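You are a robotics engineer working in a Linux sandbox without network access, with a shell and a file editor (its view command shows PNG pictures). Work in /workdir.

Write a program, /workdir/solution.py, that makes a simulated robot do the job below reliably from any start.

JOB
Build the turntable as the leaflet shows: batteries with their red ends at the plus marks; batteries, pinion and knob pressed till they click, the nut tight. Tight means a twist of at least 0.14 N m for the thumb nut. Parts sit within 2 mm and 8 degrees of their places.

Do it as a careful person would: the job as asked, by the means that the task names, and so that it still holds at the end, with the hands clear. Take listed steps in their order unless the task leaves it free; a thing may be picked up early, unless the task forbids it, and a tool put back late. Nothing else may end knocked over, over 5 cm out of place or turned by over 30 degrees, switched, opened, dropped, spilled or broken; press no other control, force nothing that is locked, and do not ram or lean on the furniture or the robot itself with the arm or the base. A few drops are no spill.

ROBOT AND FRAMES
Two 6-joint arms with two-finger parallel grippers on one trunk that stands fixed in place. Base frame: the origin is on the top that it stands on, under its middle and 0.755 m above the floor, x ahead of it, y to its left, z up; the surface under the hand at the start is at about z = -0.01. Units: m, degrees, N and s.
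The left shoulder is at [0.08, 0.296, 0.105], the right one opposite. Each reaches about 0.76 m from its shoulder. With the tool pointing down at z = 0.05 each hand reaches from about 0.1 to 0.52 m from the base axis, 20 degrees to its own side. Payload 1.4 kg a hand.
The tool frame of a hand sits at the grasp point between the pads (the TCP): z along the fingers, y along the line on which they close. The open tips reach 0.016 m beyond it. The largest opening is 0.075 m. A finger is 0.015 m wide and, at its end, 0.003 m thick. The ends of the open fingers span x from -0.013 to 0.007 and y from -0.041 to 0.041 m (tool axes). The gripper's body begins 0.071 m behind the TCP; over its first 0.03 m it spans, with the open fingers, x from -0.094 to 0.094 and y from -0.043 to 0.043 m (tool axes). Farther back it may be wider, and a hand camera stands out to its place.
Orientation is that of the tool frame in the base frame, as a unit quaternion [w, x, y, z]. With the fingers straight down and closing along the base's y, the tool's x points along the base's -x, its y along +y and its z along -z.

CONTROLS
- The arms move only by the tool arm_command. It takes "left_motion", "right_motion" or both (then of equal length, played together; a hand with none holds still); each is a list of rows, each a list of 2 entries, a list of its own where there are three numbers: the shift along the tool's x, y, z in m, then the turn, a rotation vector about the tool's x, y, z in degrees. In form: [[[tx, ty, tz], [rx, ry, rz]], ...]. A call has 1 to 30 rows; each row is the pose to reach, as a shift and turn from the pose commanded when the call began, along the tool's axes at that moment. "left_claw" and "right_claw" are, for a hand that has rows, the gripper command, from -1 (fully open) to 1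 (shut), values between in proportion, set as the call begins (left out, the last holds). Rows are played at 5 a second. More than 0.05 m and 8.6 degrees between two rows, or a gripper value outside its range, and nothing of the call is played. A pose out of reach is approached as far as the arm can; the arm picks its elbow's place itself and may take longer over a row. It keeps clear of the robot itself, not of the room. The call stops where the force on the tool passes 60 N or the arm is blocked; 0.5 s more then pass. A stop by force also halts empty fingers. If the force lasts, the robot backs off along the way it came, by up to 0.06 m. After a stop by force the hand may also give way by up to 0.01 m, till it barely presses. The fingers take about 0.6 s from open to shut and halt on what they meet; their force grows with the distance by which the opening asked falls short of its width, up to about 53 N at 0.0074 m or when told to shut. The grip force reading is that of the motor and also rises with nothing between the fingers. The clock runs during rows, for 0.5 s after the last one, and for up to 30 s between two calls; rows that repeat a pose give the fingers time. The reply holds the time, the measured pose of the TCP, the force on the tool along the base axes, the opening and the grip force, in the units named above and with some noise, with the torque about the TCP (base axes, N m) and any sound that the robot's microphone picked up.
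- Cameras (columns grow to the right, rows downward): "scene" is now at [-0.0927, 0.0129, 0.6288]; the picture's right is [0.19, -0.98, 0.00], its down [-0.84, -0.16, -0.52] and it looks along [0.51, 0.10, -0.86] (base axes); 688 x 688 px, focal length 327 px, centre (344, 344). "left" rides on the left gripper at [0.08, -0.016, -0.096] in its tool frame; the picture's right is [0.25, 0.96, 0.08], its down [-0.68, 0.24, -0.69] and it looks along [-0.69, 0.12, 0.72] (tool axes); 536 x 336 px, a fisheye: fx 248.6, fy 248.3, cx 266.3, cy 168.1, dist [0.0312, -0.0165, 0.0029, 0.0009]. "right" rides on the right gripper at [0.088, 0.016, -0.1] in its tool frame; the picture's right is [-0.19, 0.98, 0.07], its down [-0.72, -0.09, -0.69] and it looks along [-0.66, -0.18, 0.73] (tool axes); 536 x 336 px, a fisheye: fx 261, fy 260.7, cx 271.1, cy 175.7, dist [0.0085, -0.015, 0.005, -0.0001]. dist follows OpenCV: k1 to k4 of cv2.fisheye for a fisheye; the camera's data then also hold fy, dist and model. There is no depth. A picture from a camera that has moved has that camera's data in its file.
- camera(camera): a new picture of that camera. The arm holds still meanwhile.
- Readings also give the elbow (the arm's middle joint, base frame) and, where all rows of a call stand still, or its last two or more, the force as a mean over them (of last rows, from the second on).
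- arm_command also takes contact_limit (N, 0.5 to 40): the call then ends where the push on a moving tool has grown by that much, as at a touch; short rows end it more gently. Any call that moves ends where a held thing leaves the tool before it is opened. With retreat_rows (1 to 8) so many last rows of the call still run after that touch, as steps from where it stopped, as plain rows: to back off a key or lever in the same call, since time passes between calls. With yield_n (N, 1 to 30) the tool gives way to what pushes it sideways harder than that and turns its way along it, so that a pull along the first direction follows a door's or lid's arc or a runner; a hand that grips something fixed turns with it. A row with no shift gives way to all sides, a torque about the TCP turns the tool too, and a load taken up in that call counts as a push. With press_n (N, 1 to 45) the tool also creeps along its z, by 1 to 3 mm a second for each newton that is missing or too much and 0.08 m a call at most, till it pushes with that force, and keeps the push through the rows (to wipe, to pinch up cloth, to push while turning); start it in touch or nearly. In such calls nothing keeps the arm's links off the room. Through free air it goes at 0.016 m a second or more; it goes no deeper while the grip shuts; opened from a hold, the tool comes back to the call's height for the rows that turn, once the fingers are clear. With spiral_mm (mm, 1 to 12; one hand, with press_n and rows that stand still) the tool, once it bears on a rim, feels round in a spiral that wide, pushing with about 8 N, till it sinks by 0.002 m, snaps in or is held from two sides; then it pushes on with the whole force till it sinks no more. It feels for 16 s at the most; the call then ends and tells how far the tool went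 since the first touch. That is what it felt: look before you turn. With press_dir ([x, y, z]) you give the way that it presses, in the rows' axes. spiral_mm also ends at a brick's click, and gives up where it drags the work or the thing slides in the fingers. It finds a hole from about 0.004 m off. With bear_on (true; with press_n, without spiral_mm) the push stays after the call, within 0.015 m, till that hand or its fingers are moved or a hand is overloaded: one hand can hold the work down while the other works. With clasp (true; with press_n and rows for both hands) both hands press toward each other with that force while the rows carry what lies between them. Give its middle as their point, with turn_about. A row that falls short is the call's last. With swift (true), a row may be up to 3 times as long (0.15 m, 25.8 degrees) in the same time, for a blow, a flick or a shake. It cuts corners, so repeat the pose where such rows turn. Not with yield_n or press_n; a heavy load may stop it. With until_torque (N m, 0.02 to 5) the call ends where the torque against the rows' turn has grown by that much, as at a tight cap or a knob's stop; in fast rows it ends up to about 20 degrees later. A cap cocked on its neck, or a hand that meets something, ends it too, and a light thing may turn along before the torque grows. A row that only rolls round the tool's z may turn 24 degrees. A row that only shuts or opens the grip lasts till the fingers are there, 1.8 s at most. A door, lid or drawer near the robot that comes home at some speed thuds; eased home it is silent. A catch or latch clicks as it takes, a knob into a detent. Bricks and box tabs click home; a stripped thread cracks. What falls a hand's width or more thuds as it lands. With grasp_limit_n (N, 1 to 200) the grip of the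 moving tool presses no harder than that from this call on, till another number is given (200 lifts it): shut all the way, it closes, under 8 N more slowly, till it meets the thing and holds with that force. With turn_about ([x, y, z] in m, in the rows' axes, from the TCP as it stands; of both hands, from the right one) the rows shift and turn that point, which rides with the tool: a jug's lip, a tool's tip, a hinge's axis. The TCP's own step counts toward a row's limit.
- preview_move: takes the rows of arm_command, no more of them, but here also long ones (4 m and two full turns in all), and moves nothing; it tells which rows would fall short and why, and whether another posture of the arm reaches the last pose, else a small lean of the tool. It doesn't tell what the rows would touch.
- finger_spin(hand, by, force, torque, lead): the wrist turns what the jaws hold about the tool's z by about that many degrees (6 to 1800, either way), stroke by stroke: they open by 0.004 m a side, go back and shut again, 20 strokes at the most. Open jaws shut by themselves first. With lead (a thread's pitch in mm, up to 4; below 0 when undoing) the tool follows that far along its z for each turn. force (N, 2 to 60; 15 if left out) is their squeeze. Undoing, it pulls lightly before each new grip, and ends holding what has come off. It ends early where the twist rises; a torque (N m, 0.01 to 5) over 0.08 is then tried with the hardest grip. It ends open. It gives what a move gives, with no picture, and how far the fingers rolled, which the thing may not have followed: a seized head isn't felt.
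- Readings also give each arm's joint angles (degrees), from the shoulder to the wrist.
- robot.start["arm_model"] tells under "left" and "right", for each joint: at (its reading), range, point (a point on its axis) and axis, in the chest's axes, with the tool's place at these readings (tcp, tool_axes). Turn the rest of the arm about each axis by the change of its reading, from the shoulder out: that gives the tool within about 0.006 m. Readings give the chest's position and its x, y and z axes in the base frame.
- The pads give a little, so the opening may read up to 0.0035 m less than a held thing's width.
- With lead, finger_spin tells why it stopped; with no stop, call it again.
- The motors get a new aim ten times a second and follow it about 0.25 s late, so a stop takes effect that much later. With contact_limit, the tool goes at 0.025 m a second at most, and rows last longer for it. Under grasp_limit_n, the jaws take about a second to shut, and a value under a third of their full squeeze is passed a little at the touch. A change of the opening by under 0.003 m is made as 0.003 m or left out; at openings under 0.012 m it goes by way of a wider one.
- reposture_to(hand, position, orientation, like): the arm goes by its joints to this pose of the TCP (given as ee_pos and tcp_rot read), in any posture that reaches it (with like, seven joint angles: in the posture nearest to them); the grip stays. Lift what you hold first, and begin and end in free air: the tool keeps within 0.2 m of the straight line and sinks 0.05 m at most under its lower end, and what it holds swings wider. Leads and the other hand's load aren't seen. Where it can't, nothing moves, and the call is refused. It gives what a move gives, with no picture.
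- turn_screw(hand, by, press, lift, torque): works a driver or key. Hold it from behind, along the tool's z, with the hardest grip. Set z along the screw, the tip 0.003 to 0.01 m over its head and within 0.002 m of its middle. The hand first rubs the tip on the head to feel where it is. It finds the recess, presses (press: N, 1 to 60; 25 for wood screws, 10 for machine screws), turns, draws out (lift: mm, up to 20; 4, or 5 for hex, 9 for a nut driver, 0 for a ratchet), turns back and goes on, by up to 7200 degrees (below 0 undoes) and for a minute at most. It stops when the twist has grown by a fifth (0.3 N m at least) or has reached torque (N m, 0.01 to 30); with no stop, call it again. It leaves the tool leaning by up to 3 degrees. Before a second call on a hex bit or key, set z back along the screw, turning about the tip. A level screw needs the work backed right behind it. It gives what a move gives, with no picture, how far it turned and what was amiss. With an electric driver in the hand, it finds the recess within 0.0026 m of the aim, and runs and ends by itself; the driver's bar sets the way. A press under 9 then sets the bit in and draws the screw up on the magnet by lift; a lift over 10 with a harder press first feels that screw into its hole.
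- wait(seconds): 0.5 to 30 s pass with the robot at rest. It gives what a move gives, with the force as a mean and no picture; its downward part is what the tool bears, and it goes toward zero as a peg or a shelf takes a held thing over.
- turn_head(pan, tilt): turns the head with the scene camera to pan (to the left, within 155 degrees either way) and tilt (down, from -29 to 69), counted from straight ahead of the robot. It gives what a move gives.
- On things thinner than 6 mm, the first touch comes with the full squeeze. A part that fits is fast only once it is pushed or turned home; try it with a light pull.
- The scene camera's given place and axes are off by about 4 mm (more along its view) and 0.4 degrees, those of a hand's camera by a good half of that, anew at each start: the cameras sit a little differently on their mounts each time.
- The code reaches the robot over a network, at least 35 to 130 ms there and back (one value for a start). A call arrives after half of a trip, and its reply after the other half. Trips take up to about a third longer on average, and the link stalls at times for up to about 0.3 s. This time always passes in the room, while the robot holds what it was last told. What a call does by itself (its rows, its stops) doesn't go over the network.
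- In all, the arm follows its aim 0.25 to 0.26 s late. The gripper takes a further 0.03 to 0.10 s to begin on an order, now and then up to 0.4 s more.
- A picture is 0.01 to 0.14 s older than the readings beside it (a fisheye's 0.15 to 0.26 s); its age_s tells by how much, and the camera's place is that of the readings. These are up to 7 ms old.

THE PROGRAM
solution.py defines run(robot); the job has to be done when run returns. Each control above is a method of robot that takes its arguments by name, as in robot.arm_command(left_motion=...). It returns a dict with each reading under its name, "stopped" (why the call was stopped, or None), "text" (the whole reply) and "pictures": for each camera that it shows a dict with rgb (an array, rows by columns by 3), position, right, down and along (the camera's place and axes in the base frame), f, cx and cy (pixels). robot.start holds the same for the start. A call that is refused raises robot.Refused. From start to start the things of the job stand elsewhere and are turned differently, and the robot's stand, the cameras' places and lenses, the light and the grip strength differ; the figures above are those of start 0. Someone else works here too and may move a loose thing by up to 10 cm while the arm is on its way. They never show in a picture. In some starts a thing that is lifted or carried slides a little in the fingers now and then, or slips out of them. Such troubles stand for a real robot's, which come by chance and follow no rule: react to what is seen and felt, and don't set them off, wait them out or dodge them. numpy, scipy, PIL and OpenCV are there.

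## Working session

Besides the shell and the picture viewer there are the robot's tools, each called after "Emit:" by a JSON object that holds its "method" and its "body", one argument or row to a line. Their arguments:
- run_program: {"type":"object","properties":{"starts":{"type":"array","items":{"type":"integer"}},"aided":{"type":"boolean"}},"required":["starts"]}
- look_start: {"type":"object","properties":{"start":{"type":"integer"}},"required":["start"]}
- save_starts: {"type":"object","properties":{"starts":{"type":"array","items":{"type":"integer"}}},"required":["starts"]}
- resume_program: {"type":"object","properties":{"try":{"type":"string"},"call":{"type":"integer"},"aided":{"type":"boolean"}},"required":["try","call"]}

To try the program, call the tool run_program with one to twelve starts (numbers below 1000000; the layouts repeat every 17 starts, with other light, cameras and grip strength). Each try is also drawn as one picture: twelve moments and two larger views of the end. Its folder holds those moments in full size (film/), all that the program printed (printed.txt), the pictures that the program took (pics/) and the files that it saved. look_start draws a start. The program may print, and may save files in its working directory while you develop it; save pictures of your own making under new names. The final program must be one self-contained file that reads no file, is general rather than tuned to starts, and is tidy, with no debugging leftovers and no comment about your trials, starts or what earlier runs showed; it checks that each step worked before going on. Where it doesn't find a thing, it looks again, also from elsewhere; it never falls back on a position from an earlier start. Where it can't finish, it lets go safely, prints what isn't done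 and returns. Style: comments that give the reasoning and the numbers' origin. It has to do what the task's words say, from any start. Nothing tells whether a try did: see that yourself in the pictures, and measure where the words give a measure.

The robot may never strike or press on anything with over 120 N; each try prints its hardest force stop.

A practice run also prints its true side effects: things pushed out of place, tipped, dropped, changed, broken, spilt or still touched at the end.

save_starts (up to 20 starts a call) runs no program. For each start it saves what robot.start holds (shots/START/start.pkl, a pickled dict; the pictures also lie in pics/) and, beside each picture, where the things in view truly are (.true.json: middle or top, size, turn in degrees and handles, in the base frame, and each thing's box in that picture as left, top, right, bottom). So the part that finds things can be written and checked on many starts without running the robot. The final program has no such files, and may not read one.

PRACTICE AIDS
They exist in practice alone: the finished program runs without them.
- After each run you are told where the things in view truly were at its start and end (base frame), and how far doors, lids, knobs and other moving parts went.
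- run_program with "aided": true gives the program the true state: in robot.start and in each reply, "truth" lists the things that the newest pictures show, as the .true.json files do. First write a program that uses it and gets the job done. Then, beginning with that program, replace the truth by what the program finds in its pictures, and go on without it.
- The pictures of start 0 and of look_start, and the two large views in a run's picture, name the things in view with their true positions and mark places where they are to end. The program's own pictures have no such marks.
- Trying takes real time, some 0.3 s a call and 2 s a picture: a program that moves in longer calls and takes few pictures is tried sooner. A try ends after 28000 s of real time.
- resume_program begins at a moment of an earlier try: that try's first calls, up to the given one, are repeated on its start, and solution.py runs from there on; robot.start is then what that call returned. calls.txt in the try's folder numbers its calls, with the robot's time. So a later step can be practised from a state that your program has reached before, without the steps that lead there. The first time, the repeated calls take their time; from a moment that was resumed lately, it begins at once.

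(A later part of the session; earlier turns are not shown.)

```bash
cd /workdir && cat src/55_* src/60_*
```

```text
# ----------------------------------------------------------------------------
# How much space an arm has, and free ways for it.
# ----------------------------------------------------------------------------

CRAMPED = 8  # from about this cost on, an arm is likely to touch something
ARM_RADIUS, ELBOW_RADIUS = 0.036, 0.06
MAST = np.vstack([np.linspace(0 * UP, 0.15 * UP, 6), np.linspace(0.15 * UP, (-0.12, 0, 0.6), 12)])
# The fifth joint's motor stands far out from the wrist, on the side away from the shoulder.
WRIST_MOTOR = Block([(x, 32 * y, 32 * z - 74) for x in (0, 104) for y, z, _ in circle(12)], BLACK)
# The gaps, as in Space.gaps, that a moving arm should keep: it trails and sags by up to a centimetre.
ROOMY = np.array([2, 0.02, 0.025, 0.018])


@functools.cache
def hand_shell(width):
    """The hand's blocks at this opening, each with the gap (m) that it should keep."""
    rail, *fingers = finger_solids(width)
    camera = Block([(x, y, z) for y in (-42, 42) for x, z in
                    ((97, -83), (113, -100), (85, -130), (-10, -130), (-10, -105))], BLACK)
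    wrist = Block([(30 * x - 44, 30 * y, z) for x, y, _ in circle(10) for z in (-200, -100)], BLACK)
    # The farther from the fingertips, the less exactly the hand is steered.
    return [*zip(fingers, np.array([0, 1, 3] * 2) * MM), (rail, 4 * MM), (camera, 4 * MM), (wrist, 12 * MM)]


def short(value, enough):
    """0 while the value is enough; 1 when it is down to nothing."""
    return np.maximum(0.0, 1 - value / np.asarray(enough)) ** 2


def cheapest(options, more_cost, limit=np.inf):
    """The total cost and the best of some (cost, option), where more_cost(option) is slow to reckon."""
    best = np.inf, None
    for cost, option in sorted(options, key=lambda entry: entry[0]):
        if cost >= min(best[0], limit):
            break
        cost += more_cost(option)
        if cost < min(best[0], limit):
            best = cost, option
    return best


def shortest_path(legs, more_cost, limit=np.inf):
    """The cost and the nodes of the best path from node 0 to node 1. legs(node) gives (cost, next
    node); more_cost(node, next node) is slow, and only reckoned for a leg that is about to be used."""
    order, done = itertools.count(), set()
    queue = [(0, next(order), True, [0])]
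    while queue and queue[0][0] < limit:
        cost, _, checked, path = heapq.heappop(queue)
        if path[-1] in done:
            continue
        if not checked:
            heapq.heappush(queue, (cost + more_cost(*path[-2:]), next(order), True, path))
        elif path[-1] == 1:
            return cost, path
        else:
            done.add(path[-1])
            for more, node in legs(path[-1]):
                heapq.heappush(queue, (cost + more, next(order), False, [*path, node]))
    return np.inf, []


class Space:
    """Rates poses of one hand, with things standing as they do now and the other arm at rest."""

    def __init__(self, arm, without=None):
        self.arm, self.links, self.room = arm, arm.links, arm.room
        points = self.room.points(without or arm.held)
        self.tall, self.tree = points[points[:, 2] > 0.06], KDTree(points)
        self.columns = np.ascontiguousarray(np.c_[points, np.ones(len(points))].T, np.float32)
        self.trunk = np.vstack([MAST, *arm.other.links.bones(arm.other.rest)])

    def hand_gap(self, tool, *widths):
        """The hand's least gap to things and the table at these openings, beyond what its blocks should keep."""
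        shell = [entry for width in widths for entry in hand_shell(round(width))]
        gaps = [apply(tool, block.corners)[:, 2].min() - self.room.level - keep for block, keep in shell if keep]
        # Only what lies within 0.04 m of the hand's bounding box is of interest.
        x, y, z = local = np.float32(inverse(tool)[:3]) @ self.columns
        local = local[:, (abs(x) < 0.15) & (abs(y) < 0.1) & (z < 0.055)].T
        return min(gaps + [block.least_distance(local, 0.04 + keep) - keep for block, keep in shell])

    def load_gap(self, kind, pose):
        """The least gap between a carried part and things, walls or the table."""
        skin = apply(pose, kind.skin[::1 + len(kind.skin) // 600])
        return min(self.tree.query(skin, distance_upper_bound=0.04)[0].min(), self.room.wall_gaps(skin).min(),
                   skin[:, 2].min() - self.room.level)

    def arm_gaps(self, tool, width):
        """The gaps to the robot's own trunk, and from the arm's high parts to the room."""
        _, elbow, wrist, _ = self.links.frames(self.links.joints(tool))
        blocks = [(WRIST_MOTOR, wrist), *((block, tool) for block, _ in hand_shell(round(width)))]
        outermost = np.vstack([elbow[:3, 3] + ELBOW_RADIUS * circle(16),
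                               *(apply(pose, block.corners) for block, pose in blocks)])
        # The other arm rests only about where it should, so it is given a wider berth.
        column, upper_arm, forearm, _ = self.links.bones(tool)
        trunk = [(np.r_[column, upper_arm], ARM_RADIUS), (self.trunk, ARM_RADIUS + 0.025)]
        return (min(length(forearm[:, None] - self.trunk).min() - ARM_RADIUS - ELBOW_RADIUS - 0.025,
                    *(block.distance(apply(inverse(pose), bones)).min() - radius
                      for block, pose in blocks for bones, radius in trunk)),
                min(WRIST_MOTOR.least_distance(apply(inverse(wrist), self.tall), 0.1),
                    self.room.wall_gaps(outermost).min()))

    def gaps(self, tool, width):
        """Degrees left to a joint limit, the two gaps of the arm and that of the hand."""
        return np.array([self.links.slack(tool), *self.arm_gaps(tool, width), self.hand_gap(tool, width)])

    def cost(self, tool, *widths, enough=0.005, ask=False):
        """0 for a roomy pose, and more the more the gaps fall short. The trunk's
        model is rough, so where it alone is in the way, the robot may be asked."""
        slack = self.links.slack(tool)
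        if slack < 0:
            return np.inf
        to_trunk, to_room = self.arm_gaps(tool, max(widths))
        cost = short(slack, 6) + 2 * CRAMPED * short(to_room, 0.01 + enough)
        if cost < 4 * CRAMPED:
            cost += short(self.hand_gap(tool, *widths), (enough, 0.012)) @ (4, 0.5)
        if ask and cost < CRAMPED / 2 and -0.022 < to_trunk < 0.004 and self.arm.reaches(tool):
            to_trunk = 0.004 + to_trunk / 10
        return cost + CRAMPED * short(to_trunk, 0.01 + enough)


def waypoints(links, ends):
    """Poses by which a hand may get round things: above and beside its two ends, and half way
    out from the shoulder, where there is room to turn the wrist."""
    poses = []
    for end in ends:
        inward = unit((links.base - end[:3, 3]) * [1, 1, 0])
        poses += [links.raised(shift(*inward * reach) @ end, rise)
                  for reach in (0, 0.06, -0.06) for rise in (25, 50, 80, 120)]
        for other, (reach, height) in itertools.product(ends, ((0.2, 0.15), (0.26, 0.15), (0.26, 0.09))):
            poses.append(links.upright(links.joints(end)[0], reach, height, links.joints(other)[5]))
    return poses


def free_way(arm, target, width, share):
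    """The rows of the shortest way to the target that keeps this share of the roomy gaps, if there is one."""
    space, links, ends = Space(arm), arm.links, [arm.pose, target]

    def gaps(pose):
        found = space.gaps(pose, width)
        if arm.held:
            found[3] = min(found[3], space.load_gap(arm.held.kind, pose @ arm.grip))
        return found / ROOMY

    at_ends = [gaps(end) for end in ends]
    if links.slack(target) < -1:
        return []

    def is_free(pose):
        # Near a cramped end it is enough that the gaps grow, to the full over 100 mm.
        needed = [there + share * length(difference(end, pose)) / 100 - 0.15 for end, there in zip(ends, at_ends)]
        return (gaps(pose) >= np.minimum(share, np.minimum(*needed))).all()

    nodes = ends + waypoints(links, ends)
    # The arm's big joints move the hand much farther than those of the wrist.
    joints = np.array([links.joints(node) for node in nodes]) * [1, 1, 1, 0.5, 0.5, 0.3]
    to_go = length(joints - joints[1])

    def detours(a):
        return zip(length(joints - joints[a]) + to_go - to_go[a] + 3, range(len(nodes)))

    def blocked(a, b):
        return 0 if all(map(is_free, links.sweep(nodes[a], nodes[b], pace=0.4)[::-1])) else np.inf

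    _, path = shortest_path(detours, blocked)
    # The repeated row keeps the arm from cutting the corner.
    return [row for a, b in zip(path, path[1:]) for row in (*links.sweep(nodes[a], nodes[b]), nodes[b])]


# ----------------------------------------------------------------------------
# One arm with its camera.
# ----------------------------------------------------------------------------

OPEN = 75  # mm


def read_pose(reply, side):
    pose = shift(*reply[side + "_ee_pos"])
    pose[:3, :3] = Rotation.from_quat(np.roll(reply[side + "_tcp_rot"], -1)).as_matrix()
    return pose


def camera_pose(data):
    pose = shift(*data["position"])
    pose[:3, :3] = Rotation.from_matrix(np.c_[data["right"], data["down"], data["along"]]).as_matrix()
    return pose


def as_rows(moves):
    return [[(move[:3] * MM).tolist(), move[3:].tolist()] for move in np.round(moves, 2)]


class Arm:
    def __init__(self, robot, side, room):
        self.robot, self.side, self.room = robot, side, room
        self.links = Linkage(side)
        self.rest = self.lookout(40 if side == "left" else 0)
        self.other = None
        self.gains = np.ones(3)
        # The part in the fingers, its pose in the tool frame as last seen, and as it was gripped.
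        self.held = self.grip = self.first_grip = None
        self.clicked = False
        self.note(robot.start)
        self.aim = self.reading  # the commanded pose, but for an unknown constant
        self.data = robot.start["pictures"].get(side) or robot.camera(camera=side)["pictures"][side]
        self.given_mount = self.mount = inverse(self.reading) @ camera_pose(self.data)

    def note(self, reply):
        self.reading = read_pose(reply, self.side)
        self.width = reply[self.side + "_gripper_width"] / MM
        self.force, self.moment = (np.array(reply[self.side + name]) for name in ("_wrist_force", "_moment"))
        if self.held:
            self.held.pose = self.pose @ self.grip
        return reply

    @property
    def pose(self):
        """Where the tool truly is, as well as that is known."""
        return self.links.true_pose(self.reading)

    def look(self):
        self.data = self.robot.camera(camera=self.side)["pictures"][self.side]
        self.reading = camera_pose(self.data) @ inverse(self.given_mount)
        return self.develop(self.data, self.width)

    def develop(self, data, width):
        """A picture from the camera's data, with the calibration as it is now."""
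        tool = self.links.true_pose(camera_pose(data) @ inverse(self.given_mount))
        return Picture(data, tool @ self.mount, self.gains, (finger_solids(width), tool))

    def send(self, moves, width=None, **options):
        """One arm_command, with rows given as steps for nudged()."""
        options[self.side + "_motion"] = as_rows(moves)
        if width is not None:
            options[self.side + "_claw"] = float(np.clip(1 - 2 * width / OPEN, -1, 1))
        expected = nudged(self.reading, moves[-1])
        try:
            reply = self.note(self.robot.arm_command(**options))
        except self.robot.Refused as refusal:
            raise Trouble(f"a move was refused: {refusal}") from None
        self.aim = self.reading if reply["stopped"] else nudged(self.aim, moves[-1])
        self.clicked |= "snap" in reply["text"] or "click" in reply["text"]
        harmless = "torque grew" if self.held else "left the tool"
        if reply["stopped"] and harmless not in reply["stopped"]:
            raise Trouble(reply["stopped"])
        if "out of reach" in reply["text"] and length(difference(expected, self.reading)) > 15:
            raise Trouble("a pose was out of reach")
        return reply

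    def play(self, poses, width=None, **options):
        """One move through these poses. Rows count from the last command, not from where the
        soft joints have come to rest, so rows taken from the reading also cancel the sag."""
        return self.send([difference(self.reading, self.links.reading(pose)) for pose in poses], width, **options)

    def reaches(self, pose):
        """Whether the robot can take this pose, and one 4 mm nearer to the arm's column, without meeting itself."""
        nearer = shift(*4 * MM * unit((self.links.base - pose[:3, 3]) * [1, 1, 0])) @ pose
        moves = [difference(self.reading, self.links.reading(each)) for each in (pose, nearer)]
        return "short" not in self.robot.preview_move(**{self.side + "_motion": as_rows(moves)})["text"]

    def follow(self, poses, **options):
        for first in range(0, len(poses), 30):
            self.play(poses[first:first + 30], **options)

    def slide(self, target, step=0.02, **options):
        """A straight move in rows of at most this length and 6 degrees."""
        start = self.pose
        move = difference(start, target)
        count = int(max(length(move[:3]) * MM / step, length(move[3:]) / 6)) + 1
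        self.follow([nudged(start, move * k / count) for k in range(1, count + 1)] + [target], **options)

    def lift(self, height):
        self.follow([self.links.raised(self.pose, rise) for rise in (*np.arange(15, height, 15), height, height)])

    def settle(self, target, within, tries=3):
        """Repeats a move till friction leaves the tool this near (mm) to its target."""
        for _ in range(tries):
            if length(difference(self.pose, target) * [1, 1, 0.6, 0.5, 0.5, 0.3]) > within:
                self.slide(target)

    def set_fingers(self, width, rows=2, **options):
        self.send(np.zeros((rows, 6)), width, **options)

    def holds(self, kind):
        """Whether the opening is that of such a part; the pads give by up to 3.5 mm."""
        return -4.5 < self.width - kind.width < 2

    # The force reading is mostly friction. How far the command has run ahead of the
    # tool tells a touch much better: one millimetre is about one newton.

    @property
    def lead(self):
        """The command as seen from the tool."""
        return inverse(self.reading) @ self.aim

    def lag(self, free_lead):
        """How far (mm) the tool has been held up since it had this lead."""
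        return ((self.reading @ free_lead)[2, 3] - self.aim[2, 3]) / MM

    def command(self, aim):
        """Moves the command itself, 10 mm a row at most."""
        move = difference(self.aim, aim)
        return self.send([*np.linspace(0, move, 2 + int(length(move) / 8))[1:], move])

    def sink(self, depth, most_lag, sideways=lambda: np.zeros(2)):
        """Goes down by this depth (mm) or till the tool is held up, and returns the lag.
        Each step also goes sideways() mm."""
        free_lead, lowest = self.lead, self.pose[2, 3] - depth * MM
        while self.lag(free_lead) < most_lag and self.pose[2, 3] > lowest:
            self.play([shift(*sideways() * MM, -2.5 * MM) @ self.pose] * 2)
            if self.lag(free_lead) < 0.6:
                free_lead = self.lead
        return self.lag(free_lead)

    def press(self, point, least, most):
        """Pushes a point of the tool frame down with the least force, and ever harder till it has clicked."""
        start, tool = self.aim, self.reading
        for force in np.arange(5, most + 1, 5):
            self.command(self.links.pushing(start, tool, point, -force * UP))
            # The robot halts at 60 N.
            if (self.clicked and force >= least) or length(self.force) > 52:
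                break
        # What has clicked sits about 2 mm deeper, and mustn't be pulled out again.
        self.command(shift(z=-2 * MM * self.clicked) @ start)

    def lookout(self, swivel, yaw=0):
        """A high pose near the arm's own foot, where it meets nothing even in an unknown room."""
        return self.links.upright(swivel, 0.2, 0.15, yaw)

    def park(self):
        if length(difference(self.pose, self.rest)) > 25:
            self.fly(self.rest)

    def travel(self, target, width=None):
        self.other.park()
        self.fly(target, width)

    def fly(self, target, width=None):
        """A move through the air that keeps clear of things."""
        for share in (1, 0.5, 0.2):
            way = free_way(self, target, max(self.width, width or 0), share)
            log('way', share, len(way or []))
            if way:
                return self.follow(way, width=width)
        raise Trouble("there is no free way for the hand")
```

```bash
cd /workdir && cat src/65_* src/70_* 
```

```text
# ----------------------------------------------------------------------------
# Finding things: colours, seen from above, suggest places; fitted outlines decide.
# ----------------------------------------------------------------------------

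SURE = 0.62  # parts get marks from about 0.5 up, shadows and other things up to 0.6
CELL = 2.5 * MM
TABLE = np.mgrid[-0.1:0.7:CELL, -0.65:0.85:CELL, 0:1].transpose(1, 2, 3, 0)[:, :, 0]


def from_above(pictures, images, heights):
    """The mean of some images, one for each picture, over the table's cells.

    Near views count most, and nan stands for pixels that tell nothing.
    """
    points = TABLE + np.multiply.outer(heights, UP)
    total, weights = np.zeros(TABLE.shape[:2]), np.full(TABLE.shape[:2], 0.02)
    for picture, image in zip(pictures, images):
        # Farther off than twice the camera's height, the view is too flat to be of use.
        cell, reach = (picture.eye - TABLE[0, 0])[:2] / CELL, 2 * abs(picture.eye[2]) / CELL
        near = tuple(slice(max(0, int(middle - reach)), int(middle + reach) + 1) for middle in cell)
        values = picture.sample(picture.pixels(points[near]), np.float32(np.where(picture.clear > 0.5, image, np.nan)))
        weight = ~np.isnan(values) * (0.2 / length(points[near] - picture.eye)) ** 4
        total[near] += weight * np.nan_to_num(values)
        weights[near] += weight
    return np.float32(total / weights)


def around(reach):
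    """x and y (mm) of a square of cells round the origin."""
    count = int(reach / CELL)
    return np.mgrid[-count:count + 1, -count:count + 1] * CELL / MM


def find_board(room, pictures):
    """Places the board where its near edge and its notch best divide blue from wood."""
    blueness = [np.tanh(4 * (picture.smooth @ [-1, 0, 1]) / (picture.smooth @ [1, 0, 1] + 0.1) + 0.4)
                for picture in pictures]
    seen = from_above(pictures, blueness, room.level)
    x, y = around(0.62)
    shape = np.float32(board_covers(x, y))
    border = (shape - cv2.GaussianBlur(shape, (0, 0), 15 * MM / CELL)) * (x < 120) * (abs(y) < 540)

    def match(yaw):
        turned = cv2.warpAffine(border, cv2.getRotationMatrix2D((len(x) // 2,) * 2, yaw, 1), x.shape)
        _, score, _, cell = cv2.minMaxLoc(cv2.filter2D(seen, -1, turned, borderType=cv2.BORDER_CONSTANT))
        return score, yaw, cell[::-1]

    _, yaw, _ = max(map(match, np.arange(-30.0, 31, 3)))
    _, yaw, cell = max(map(match, np.arange(yaw - 2, yaw + 2.1, 0.25)))
    room.board.pose = placed(turn(z=yaw), TABLE[cell] + room.level * UP)


def balance_colours(arm, pictures):
    """Sets a camera's gains so that the board comes out in its own blue."""
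    room = arm.room
    points = TABLE[board_covers(*room.on_board(TABLE)) & room.is_open(TABLE)][::7] + room.level * UP
    colours = np.vstack([picture.colours_at(points)[picture.sees(points)] for picture in pictures])
    blueness = colours[:, 2] - colours[:, 0]
    arm.gains = arm.gains * BOARD_BLUE / np.median(colours[blueness > np.percentile(blueness, 30)], axis=0)


def patches(room, seen, radius, count):
    """The places where a round patch of this radius stands out most in a view from above."""
    distance = np.hypot(*around(radius + 0.015)) * MM
    inside, outside = distance < radius, (distance > radius) & (distance < radius + 0.015)
    score = cv2.filter2D(seen * room.is_open(TABLE), -1, inside / inside.sum() - outside / outside.sum())
    places = []
    for _ in range(count):
        place = TABLE[np.unravel_index(score.argmax(), score.shape)]
        places.append(place + room.ground(place) * UP)
        score[length(TABLE - place) < radius + 0.012] = -1
    return places


def blotted(cells, shape):
    """A mask of this shape that covers a cloud of cells and the small gaps between them."""
    cells, mask = cells.round().astype(int), np.zeros(shape, np.uint8)
    mask[tuple(cells[((cells >= 0) & (cells < shape)).all(1)].T)] = 1
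    return cv2.morphologyEx(mask, cv2.MORPH_CLOSE, None)


def sight(room, part, picture, doubt, slide=0):
    """Fits a part near its last pose, after sliding its outline by up to so many px."""
    solids, others = part.kind.solids, [picture.hand, *room.beside(part)]
    start, reaches = part.pose, (6, 4, 2.5)
    if slide:
        start = slid(picture, solids, part.pose, others, slide)
        # If the outline fits best over there, the part may well be there.
        doubt = doubt + np.outer(*[difference(part.pose, start)] * 2)
    if slide > 20:
        reaches = (10, *reaches)
    return Fit(picture, solids, part.pose, doubt, others, reaches, start)


def find_big(room, kind, pictures):
    """The housing or the platter, in pictures whose poses may still be some degrees off."""
    grey = kind.solids[0].shades.mean()
    images = [likeness(picture.smooth, grey, hue_spread=0.12, shade_spread=1.5) for picture in pictures]
    places = patches(room, from_above(pictures, images, room.level + FLOOR * MM), kind.radius, 3)
    # The fit takes in a turn of 8 degrees; turns nearly square to the board are tried first.
    for skew, place in itertools.product((0, 15, -15, 30, -30, 45), places):
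        rim = place + 0.1 * circle(24)
        views = sorted(pictures, key=lambda view: -view.sees(rim).mean() / length(view.eye - place))[:3]
        guesses = [Part(kind, placed(room.board.pose @ turn(z=skew + spin), place)) for spin in (0, 90, 180, 270)]
        fits = [sight(room, guess, view, spread(30, 30, 6, 10), slide=40) for guess in guesses for view in views]
        best = max(fits, key=lambda fit: fit.support * (fit.count > 80))
        log('big', kind.name, skew, np.array([fit.support for fit in fits]))
        if best.support > 0.7 and best.count > 80:
            return Part(kind, placed(turn(z=heading(best.pose[:3, 0])), np.r_[best.pose[:2, 3], place[2]]))
    return None


def resemblance(room, part, pose, picture):
    """How well the picture's colours agree with those of the part at this pose, from 0 to 1."""
    kind = part.kind
    core = apply(pose, kind.middle + 0.7 * (kind.skin[::1 + len(kind.skin) // 80] - kind.middle))
    rays = unit(core - picture.eye)
    depth, colours = cast_rays([(kind.solids, pose)], picture.eye, rays)
    shown = picture.sees(core) & (depth < cast_rays(room.beside(part), picture.eye, rays)[0])
    alike = likeness(picture.colours_at(core)[shown], colours[shown], 0.5, 2.0 if kind.solids[0].mirrors else 1.0)
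    return alike.sum() / max(shown.sum(), len(core) / 2)


def mark_of(room, part, fit, picture):
    """How much a fit looks like the part, by its edges and its colours, from 0 to 1."""
    return (fit.support + fit.weakest) / 2 * resemblance(room, part, fit.pose, picture) ** 0.4


def postures(room, kind, body, place):
    """The ways in which a part may rest with this body of it over a place."""
    turns = [turn(z=spin) for spin in ((0, 30, 60) if kind is RED_GEAR else (0,))]
    if kind.rolls:
        turns += [turn(z=yaw) @ turn(y=90) for yaw in range(0, 360, 24)]
    grounds = room.ground(place + kind.reach * circle(12))
    rests = list(itertools.product(turns, set(grounds)))
    if len(rests) > len(turns):
        # It may also lean on the board's edge.
        downhill = unit((grounds.mean() - grounds) @ circle(12))
        rests += [(swing(UP, UP + downhill * np.ptp(grounds) / kind.reach) @ pose, grounds.min()) for pose in turns]
    poses = []
    for pose, ground in rests:
        x, y, _ = place - apply(pose, UP * (body.bottom + body.top) / 2)
        poses.append(placed(pose, (x, y, ground - apply(pose, kind.skin)[:, 2].min())))
    return poses


def lay_to_rest(room, part):
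    """Takes a tilt and a height out of a part's pose that are more likely the fit's error than true."""
    axis, flat = part.pose[:3, 2], room.is_flat_under(part)
    nearest = UP * np.sign(axis[2]) if abs(axis[2]) > 0.7 else unit(axis * [1, 1, 0])
    if np.radians(angle_between(axis, nearest)) * part.kind.reach < (5 if flat else 2.5) * MM:
        part.pose = about(part.middle, swing(axis, nearest)) @ part.pose
    sunk = room.ground(part.middle) - apply(part.pose, part.kind.skin)[:, 2].min()
    part.pose = shift(z=flat * max(0, sunk - 1 * MM)) @ part.pose


def near_views(pictures, place):
    """Up to three pictures that show a place from about as near as any does."""
    views = sorted((view for view in pictures if view.sees(place + 0.015 * circle(8)).all()),
                   key=lambda view: length(view.eye - place))
    return [view for view in views[:3] if length(view.eye - place) < 1.5 * length(views[0].eye - place)]


def rate(room, part, views):
    """Fits a guess to some pictures, and gives it a mark from 0 to 1."""
    if not views:
        return 0
    # The guess may be off by much of the part's length, but hardly in height.
    part.pose = sight(room, part, views[0], part.spread(20, 1.5, 6, 10), slide=18).pose
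    doubt, marks, counts = part.spread(5, 2, 8, 10), [0], [1]
    for view in views:
        fit = sight(room, part, view, doubt, slide=6)
        marks.append(mark_of(room, part, fit, view))
        counts.append(fit.count)
        if max(marks) < 0.25:
            break
        if view is views[0] or fit.support > 0.5:
            part.pose, doubt = fit.pose, fit.doubt + part.spread(1.5, 0.7, 0.3, 0.3)
    return np.average(marks, weights=counts)


def plausibility(room, part):
    """Under 1 for a guess that cuts into something known, that lies although such parts
    mostly stand, or that is where a hand has gone in vain."""
    kind, points = part.kind, apply(inverse(part.pose), room.points())
    inside = (length(points[:, :2]) < kind.radius - 3 * MM) & (abs(points[:, 2] - kind.height / 2) < kind.height / 2)
    lying = {BATTERY: 1, POST: 0.95, KNOB: 0.95}.get(kind, 0.8)
    misses = sum(length(place - part.middle) < 0.02 for place in room.missed)
    return (0.75 if inside.sum() > 5 else 1) * (lying if part.pose[2, 2] < 0.7 else 1) * 0.9 ** min(misses, 3)


def search(room, kind, pictures):
    """The mark and the best guess for a part of this kind that isn't known yet."""
    known, best = room.points(without=room.board), (0, None)
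    hidden = [cv2.resize(blotted(view.pixels(known)[:, ::-1] / 4 - 0.4, view.size[::-1] // 4), view.size)
              for view in pictures]

    def suggest(body, cue):
        images = (np.where(mask, np.nan, cue(view, body)) for view, mask in zip(pictures, hidden))
        # At this height there is the body, whether it stands or lies.
        seen = from_above(pictures, images, room.ground(TABLE) + min(body.top, 2 * kind.radius) - 2 * MM)
        seen *= 1 - blotted((known - TABLE[0, 0])[:, :2] / CELL, seen.shape)
        return [(body, place) for place in patches(room, seen, body.radius, 8)]

    def colour(view, body):
        return likeness(view.smooth, body.shades[1], 0.5, 0.9) * view.standing_out

    def shape(view, body):
        return view.roundness(0.8 * view.focal[0] * body.radius / (view.eye[2] - room.level))

    def seeds():
        by_colour = [*itertools.chain(*zip(*(suggest(body, colour) for body in kind.solids[:2])))]
        yield from by_colour[:4]
        # Bright metal takes on the colours of what is round it.
        yield from suggest(kind.solids[0], shape)
        yield from by_colour[4:]

    for body, place in seeds():
        views = near_views(pictures, place)
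        for pose in postures(room, kind, body, place):
            part = Part(kind, pose)
            mark = rate(room, part, views)
            if mark > best[0]:
                best = max(best, (mark * plausibility(room, part), part), key=lambda entry: entry[0])
        log('search', kind.name, place * 1e3, best[0])
        if best[0] > SURE:
            break
    return best


# ----------------------------------------------------------------------------
# Calibration: the fingers show how a camera sits on its hand, and a big part,
# seen from many sides, how the hand's true pose differs from its readings.
# ----------------------------------------------------------------------------

def calibrate_mount(arm):
    picture = arm.look()
    solids, tool = picture.hand
    # The camera's given place is good to 2.3 mm. Its turn can't be told from a shift here.
    fit = Fit(picture, solids, tool, spread(2.3, 2.3, 0.1, 0.1), start=slid(picture, solids, tool, (), 15))
    log('mount', arm.side, difference(tool, fit.pose), fit.support)
    arm.mount = inverse(fit.pose) @ picture.pose


def viewpoint(arm, point, height, yaw, pitch=0.0, roll=0.0, sight=27.0):
    """The tool pose, this high above a point, from which the camera sees it clear of the fingers.

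    yaw counts from the direction in which the arm reaches out; pitch leans the fingers
    away from the camera; sight is the angle between the line of sight and the fingers.
    """
    tool = turn(z=heading(point - arm.links.base) + yaw) @ turn(y=-pitch) @ turn(x=roll) @ DOWN
    eye = apply(tool, arm.mount[:3, 3] * [1, 0, 1])
    ray = apply(tool @ turn(y=-sight), UP)
    return placed(tool, point - eye + ray * (height + eye[2]) / ray[2])


def solve_links(arms, sightings):
    """Fits the arms' errors, and the poses of the parts that they saw lying level.

    A sighting holds the arm, its reading, the part, its pose in the tool frame and a weight matrix.
    """
    parts = list(dict.fromkeys(part for _, _, part, _, _ in sightings))
    split = 2 * len(Linkage.USUAL)

    def unpack(values):
        errors, moves = values[:split].reshape(2, -1), values[split:].reshape(-1, 4)
        return (dict(zip(arms, errors)),
                {part: nudged(part.pose, np.r_[move[:3], 0, 0, move[3]]) for part, move in zip(parts, moves)})

    def misfit(values):
        errors, poses = unpack(values)
        return np.concatenate([*(weight @ difference(poses[part], arm.links.true_pose(reading, errors[arm]) @ seen)
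                                 for arm, reading, part, seen, weight in sightings),
                               *(arm.links.oddity(errors[arm]) for arm in arms), values[split:] / 40])

    start = np.concatenate([*(arm.links.errors for arm in arms), np.zeros(4 * len(parts))])
    result = least_squares(misfit, start, loss="soft_l1", f_scale=2, max_nfev=6)
    errors, poses = unpack(result.x)
    log('links', result.x, result.fun[:6 * len(sightings)].reshape(-1, 6).std(0))
    for arm in arms:
        arm.links.errors = errors[arm]
    for part in parts:
        part.pose = poses[part]


def varied_views(arm, point, count):
    """Roomy tool poses that look at a point, with joint angles as different as can be."""
    space = Space(arm)
    views = [viewpoint(arm, point, *view) for view in itertools.product(
        (0.09, 0.13), range(-100, 101, 25), (-15, 0, 20, 35), (-20, 0, 20), (22, 34))]
    views = [view for view in views if space.cost(view, OPEN, enough=0.035) < 1]
    # The arm's big joints count double, as they move the hand farther.
    joints = np.array([arm.links.joints(view) for view in views]).reshape(-1, 6) * [2, 2, 2, 1, 1, 0.5]
    chosen = [length(joints - joints.mean(0)).argmin()] if views else []
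    while len(chosen) < min(count, len(views)):
        chosen.append(length(joints[:, None] - joints[chosen]).min(1).argmax())
    return [views[i] for i in chosen[:1] + sorted(chosen[1:], key=lambda i: joints[i, 5])]


def calibrate_links(room, arms, platter):
    """Each arm looks at the big part that is nearer to it; the housing also ties the two together."""
    near, far = sorted(arms, key=lambda arm: length(arm.links.base - room.housing.middle))
    sightings = []
    for arm, part, count in ((near, room.housing, 10), (far, platter, 8), (far, room.housing, 4)):
        for view in varied_views(arm, apply(part.pose, 0.02 * UP), count):
            with contextlib.suppress(Trouble):
                arm.travel(view)
            fit = sight(room, part, arm.look(), spread(30, 30, 6, 10), slide=40)
            if fit.support > 0.6 and fit.count > 60:
                # Backlash adds about 1 mm and 0.2 degrees to the doubt of the fit itself.
                weight = np.linalg.inv(np.linalg.cholesky(fit.doubt + spread(1, 1, 0.2, 0.2)))
                sightings.append((arm, arm.reading, part, inverse(arm.pose) @ fit.pose, weight))
                solve_links(arms, sightings)
```

```bash
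cd /workdir && cat src/75_* src/80_*
```

```text
# ----------------------------------------------------------------------------
# Getting to know the table.
# ----------------------------------------------------------------------------

def look_round(arms, offset):
    """Pictures from the lookouts, as (arm, data). The right arm only turns its hand toward its wall."""
    lookouts = {"left": [(swivel, 0) for swivel in (-70, -50, -25, 0, 25, 50, 75, 100)],
                "right": [(70, 0), (50, 0), (25, 0), (10, -90), (10, -45), (0, 0)]}
    shots = []
    for arm in arms:
        for swivel, yaw in lookouts[arm.side]:
            view = arm.lookout(swivel, yaw + offset)
            arm.follow(arm.links.sweep(arm.pose, view) + [view])
            arm.look()
            shots.append((arm, arm.data))
    return shots


def developed(shots, only=None):
    return [arm.develop(data, OPEN) for arm, data in shots if only in (arm, None)]


def get_bearings(room, arms):
    """Finds the board, the housing and the platter, and calibrates the arms on them. Returns the pictures."""
    for arm in arms:
        arm.follow(arm.links.sweep(arm.pose, arm.lookout(arm.links.joints(arm.pose)[0])), width=OPEN)
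        calibrate_mount(arm)
    shots = []
    for offset in (0, 20, -20):
        shots += look_round(arms, offset)
        find_board(room, developed(shots))
        for arm in arms:
            balance_colours(arm, developed(shots, arm))
        room.housing = find_big(room, HOUSING, developed(shots))
        platter = find_big(room, PLATTER, developed(shots))
        if room.housing and platter:
            break
    else:
        raise Trouble("the housing or the platter isn't to be seen")
    room.parts += [room.housing, platter]
    calibrate_links(room, arms, platter)
    room.board.pose[2, 3] = room.housing.pose[2, 3]
    find_board(room, developed(shots))
    return developed(shots)


def photograph(arms, point, height, side=UP):
    """A list with a picture of a point, taken from about this side; empty if no arm gets there."""
    for arm in sorted(arms, key=lambda arm: length(arm.links.base - point)):
        options, space = [], Space(arm)
        for yaw, pitch, roll, angle in itertools.product(
                range(-120, 121, 20), (-20, 0, 20, 35), (-25, 0, 25), (22, 32)):
            view = viewpoint(arm, point, height, yaw, pitch, roll, angle)
            off_side = angle_between((view @ arm.mount)[:3, 3] - point, side)
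            options.append((length(np.array([off_side / 25, pitch / 25, roll / 25, yaw / 150])) ** 2, view))
        _, view = cheapest(options, lambda view: 2 * space.cost(view, OPEN, enough=0.025), 2 * CRAMPED)
        if view is not None:
            with contextlib.suppress(Trouble):
                arm.travel(view, OPEN)
                return [arm.look()]
    log('no view', point)
    return []


def survey(room, arms, stagger=0.0):
    """Pictures all over the open table, in a winding order. Each covers about 0.15 m each way."""
    spots = np.array([(x, y + stagger, 0) for row, y in enumerate(np.linspace(-0.5, 0.5, 8))
                      for x in np.linspace(-0.27, 0.1, 4)[::(-1) ** row] - stagger / 2])
    spots = [spot for spot in apply(room.board.pose, spots)
             if room.is_open(spot) and all(length((spot - arm.links.base)[:2]) > 0.09 for arm in arms)]
    return [picture for spot in spots for picture in photograph(arms, spot, 0.125)]


def close_ups(arms, point, sides):
    return [picture for side in sides for picture in photograph(arms, point, 0.075, side)]


def hollowness(kind, pose, picture):
    """How much darker than its rim the middle of a part's underside is."""
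    middle, rim = (np.median(picture.colours_at(apply(pose, radius * circle(12))))
                   for radius in (1.5 * MM, 0.75 * kind.radius))
    return np.log((rim + 0.05) / (middle + 0.05))


def tell_ends(room, arms, part):
    """A lying knob or post has about the same outline either way round. But the knob has a dark hole
    in its underside and the post a bright ball on its top, so each end is looked at."""
    axis, marks = part.pose[:3, 2], []
    for side, spin in ((axis, 180), (-axis, 0)):
        flip = about(UP * part.kind.top * MM / 2, turn(x=spin))
        for picture in close_ups(arms, part.middle, [UP + 1.2 * side]):
            pose = sight(room, part, picture, part.spread(4, 2, 4, 6), slide=10).pose
            marks.append((hollowness(part.kind, pose @ flip, picture), part.pose @ flip))
    log('ends', [mark for mark, _ in marks])
    _, part.pose = max(marks, key=lambda entry: entry[0], default=(0, part.pose))


def find(room, arms, kind, pictures):
    """Adds one more part of a kind to the room. A doubtful guess gets close pictures, and after
    every two of those the table is photographed anew. The list of pictures grows."""
    # The more pictures have failed to show anything better, the less of a mark a guess needs.
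    for attempt, needed in enumerate((SURE, 0.54, 0.5, 0.47, 0.44, 0.42, 0.4, 0.37, 0.34)):
        mark, part = search(room, kind, pictures)
        log('FIND', kind.name, attempt, round(mark, 2), part and part.middle * 1e3, part and part.pose[:3, 2])
        if mark > needed:
            lay_to_rest(room, part)
            if kind in (KNOB, POST) and part.pose[2, 2] < 0.7:
                tell_ends(room, arms, part)
            room.parts.append(part)
            return
        if part and attempt % 3 < 2:
            pictures += close_ups(arms, part.middle, UP + apply(turn(z=70 * attempt), [(0, 0.8, 0), (0, -0.8, 0)]))
        else:
            pictures += survey(room, arms, 0.07 * np.cos(attempt))
    raise Trouble(f"a {kind.name} isn't to be seen")


def find_again(room, arms, part):
    """Looks for a part that has been moved or has fallen, beginning round its last place."""
    room.parts = [other for other in room.parts if other is not part]
    room.missed.append(part.middle)
    middle = np.r_[part.middle[:2], room.level]
    pictures = [picture for spot in (middle, *(middle + 0.08 * circle(8)[::2]))
                for picture in photograph(arms, spot, 0.125)]
    if part is room.housing or part.kind is PLATTER:
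        found = find_big(room, part.kind, pictures) or find_big(room, part.kind, survey(room, arms))
        if not found:
            raise Trouble(f"the {part.kind.name} isn't to be seen")
        room.parts.append(part)
        room.place(part, found.pose)
    else:
        find(room, arms, part.kind, pictures)


def find_plus_sides(room, pictures):
    """For each bay, the side in y that is redder: there are the plus mark and a red end plate."""
    sides = []
    for x in BAYS:
        redness = 0
        patch = np.array(list(itertools.product(range(x - 5, x + 6, 2), range(26, 46, 2), [FLOOR]))) * MM
        ends = [apply(room.housing.pose, patch * [1, side, 1]) for side in (1, -1)]
        for picture in pictures:
            if picture.sees(np.vstack(ends)).all():
                change = (picture.colours_at(ends[0]) - picture.colours_at(ends[1])).mean(0)
                redness += change @ [2, -1, -1] / length(picture.eye - ends[0][0]) ** 4
        log('redness', redness)
        sides.append(1 if redness > 0 else -1)
    return sides


# ----------------------------------------------------------------------------
# Planning how a part gets to its seat: in one go, or by way of free spots on the
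# table, where it is stood up, turned round or left for the other arm.
# ----------------------------------------------------------------------------

PINCH = 11 * MM  # along the tool's z, the middle of the patch with which the fingertips hold
TIPS = np.array([(x, y, 16) for x in (-5, 7) for y in (-1, 1)])  # mm, but y is only a side
SPINS = np.array([turn(z=spin) for spin in range(0, 360, 6)])
HEADROOM = 10  # mm by which a hand must be able to rise straight from the table
SPARE, SPARE_AT_SEAT = 14, 5  # mm by which the fingers open wider than a part


def grips(kind, fine):
    """(lean, height): the hand leans about the line on which the fingers close, and they hold the
    part this high (mm) on its axis. Near the table a hand leans by little more than 45 degrees,
    so leans near 45 serve to stand a part up. The fine ones are for parts in cramped places."""
    upright, halfway = (0, 12, 24, 36), (43, 47, 52)
    lying = np.arange(60, 136, 7.5 if fine else 15) if kind.rolls else ()
    found = [(lean, kind.top / 2) for lean in lying]
    if kind is BATTERY:
        found += [(lean, kind.top / 2) for lean in halfway]
        found += itertools.product((*halfway, *lying) if fine else (), (8, kind.top - 8))
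    else:
        for lean in upright + halfway:
            corner = 5 * np.cos(np.radians(lean)) + 7 * np.sin(np.radians(lean))
            found.append((lean, min(kind.top - 2, kind.top - kind.depth + corner)))
    return sorted({(side * lean, height) for lean, height in found for side in (-1, 1)})


def opening_for(kind, pose, tool):
    """The opening that lets the fingers, 22 mm broad near their tips, pass a part that may lie askew."""
    skew = np.arcsin(min(0.8, abs(pose[:3, 2] @ tool[:3, 1])))
    return kind.width / np.cos(skew) + 22 * np.tan(skew) + SPARE


def spins_of(pose, square=False):
    """Turns about a part's axis that leave it as it was."""
    return SPINS[::len(SPINS) // 4] if square else turn(z=heading(pose[2, :3])) @ SPINS


def rated(room, kind, tools):
    """(cost, tool pose) for those of some poses in which a hand can hold such a part near the ground."""
    # Where the fingertips would meet the ground, they have to hold the part higher up.
    tips = (TIPS * [1, kind.width / 2 + 2.5, 1] * MM) @ tools[:, :3, :3].swapaxes(1, 2) + tools[:, None, :3, 3]
    rises = (room.ground(tips) + 0.5 * MM - tips[..., 2]).max(1, initial=0)
    tools[:, 2, 3] += rises
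    tilts = np.degrees(np.arccos(-tools[:, 2, 2].clip(-1, 1)))
    costs = (tilts / 20) ** 2 + (rises / MM / 1.5) ** 2 + (tools[:, 2, 1] / 0.3) ** 2
    usable = (tilts < 57) & (rises < 4 * MM)
    return list(zip(costs[usable], tools[usable]))


def grasps(room, kind, pose, grip, skews):
    """(cost, tool pose) for the ways to hold a part at this pose with this grip."""
    lean, height = grip
    pinched = pose @ shift(z=height * MM)
    # The fingers slant out toward their back, and have to fit between the clips of a battery's bay.
    hold = DOWN @ turn(y=lean) @ shift(2 * MM * (kind is BATTERY), 0, -PINCH)
    tools = pinched @ spins_of(pose, kind is RED_GEAR) @ hold
    return [(cost + (skew / 15) ** 2, tool) for skew in skews
            for cost, tool in rated(room, kind, about(pinched[:3, 3], turn(z=skew)) @ tools)]


def best_grasp(space, kind, options, opening, leeway, headroom):
    """The cost and the pose of the best of these grasps that has room, and from which the hand can
    rise straight by the headroom (mm). opening is a function of the pose."""
    def cost(tool):
        if space.links.slack(shift(z=headroom * MM) @ tool) < 0:
            return np.inf
        cramp = space.cost(tool, kind.width - 2, opening(tool), ask=leeway > 1)
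        return cramp + (space.links.joints(tool)[5] / 150) ** 2 if cramp < leeway * CRAMPED else np.inf

    return cheapest(options, cost)


def free_spots(room, arms, part):
    """Roomy places for a part: some that both arms reach well, and some near where it is."""
    kind, spots = part.kind, TABLE[::8, ::8].reshape(-1, 3)
    spots = spots[(spots[:, 0] > 0.13) & room.is_open(spots) & (room.wall_gaps(spots) > 0.13)]
    spots = spots + np.outer(room.ground(spots), UP)
    gaps = KDTree(room.points(without=part)[:, :2]).query(spots[:, :2])[0] - kind.reach
    uneven = (room.ground(spots[:, None] + (kind.reach + 0.012) * circle(16)) != spots[:, 2:]).mean(1)
    # The platter is too big to keep off the board's edge, but also to tilt much on it.
    flaws = 8 * short(gaps, 0.06) + np.where(gaps < 0.012, np.inf, uneven * (4 if kind is PLATTER else 1000))
    reaches = np.array([length((spots - arm.links.base)[:, :2]) for arm in arms])
    chosen = []
    for costs in (flaws + (reaches.max(0) / 0.3) ** 4,
                  flaws + ((reaches.min(0) - 0.28) / 0.08) ** 2 + 4 * length(spots - part.middle)):
        for _ in range(4):
            if costs.min() < 30:
                chosen.append(spots[costs.argmin()])
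                costs[length(spots - chosen[-1]) < 0.05] = np.inf
    return chosen


def stopovers(room, arms, part):
    """Poses in which a part may be put down on its way."""
    kind, turns = part.kind, []
    if kind is not BATTERY:
        turns += [turn(z=spin) for spin in ((0, 45) if kind is RED_GEAR else (0,))]
    if kind is BATTERY or part.pose[2, 2] < 0.7:
        turns += [turn(z=yaw) @ turn(y=90) for yaw in range(0, 360, 45)]
    poses = []
    for pose, spot in itertools.product(turns, free_spots(room, arms, part)):
        lowest = apply(pose, kind.skin)[:, 2].min()
        poses.append(placed(pose, spot - np.r_[apply(pose, kind.middle)[:2], lowest]))
    return poses


class Leg:
    """One carry: the arm takes the part with this tool pose, and lets go of it at the stop or in its seat."""

    def __init__(self, part, arm, tool, stop):
        self.part, self.arm, self.tool, self.stop = part, arm, tool, stop


def plan(room, arms, part, seat, leeway, limit):
    """The cost and the first leg of the best way for a part into its seat. The first arm builds."""
    kind, fine = part.kind, leeway > 1
    places = [part.pose, room.housing.pose @ seat.pose, *stopovers(room, arms, part)]
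    spaces = {arm: Space(arm, without=part) for arm in arms}
    holds = set(itertools.product(range(len(arms)), grips(kind, fine)))
    # Closing fingers turn a long part that lies askew between them.
    skews = (0, 20, -20, 40, -40) if fine and kind.height > 3 * kind.radius and abs(part.pose[2, 2]) < 0.7 else (0,)

    @functools.cache
    def options(place, grip):
        found = sorted(grasps(room, kind, places[place], grip, (0,) if place else skews), key=lambda entry: entry[0])
        # Awkward grasps are only worth a thought where there is no choice of the place.
        return [entry for entry in found if entry[0] < found[0][0] + (2 if place > 1 else 12 * leeway)]

    def least(place, grip):
        return min((cost for cost, _ in options(place, grip)), default=np.inf)

    @functools.cache
    def best(place, hold):
        def opening(tool):
            return kind.width + SPARE_AT_SEAT if place == 1 else opening_for(kind, places[place], tool)

        return best_grasp(spaces[arms[hold[0]]], kind, options(place, hold[1]), opening, leeway,
                          seat.headroom + 6 if place == 1 else HEADROOM)

    # The nodes are places, by their numbers, and holds; each step joins one with the other.
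    def steps_from(node):
        for other in range(1, len(places)) if node in holds else holds:
            (arm, grip), place = (node, other) if node in holds else (other, node)
            if place != 1 and length(places[place][:3, 3] - arms[arm].links.base) < (0.5 if place else 0.68):
                yield 2 + 0.3 * arm + least(place, grip), other
            elif place == 1 and arm == 0 and (kind is not BATTERY or grip[1] == kind.top / 2):
                # A leaning hand matters most at the seat, where it has to be exact.
                yield 6 * least(place, grip), other

    def more_cost(a, b):
        hold, place = (a, b) if a in holds else (b, a)
        return best(place, hold)[0] - least(place, hold[1])

    cost, path = shortest_path(steps_from, more_cost, limit)
    log('plan', kind.name, part.middle * 1e3, round(cost, 1), [(n[0], *np.round(n[1]).tolist()) if n in holds else (places[n][:3, 3] * 1e3).round().tolist() for n in path])
    return cost, path and Leg(part, arms[path[1][0]], best(*path[:2])[1], None if path[2] == 1 else places[path[2]])


def next_leg(room, arms, seat):
    """The first leg for the part that is easiest to bring to a seat."""
    for leeway in (1, 1.3, 3):
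        best = np.inf, None
        for part in sorted(room.loose(seat.kind), key=lambda part: length(part.middle - room.housing.middle)):
            best = min(best, plan(room, arms, part, seat, leeway, best[0] - 1), key=lambda entry: entry[0])
        if best[1]:
            return best[1]
    # A part that no hand gets at has most likely been seen wrongly.
    raise Missing(room.loose(seat.kind)[0], "is out of both hands' reach")
```

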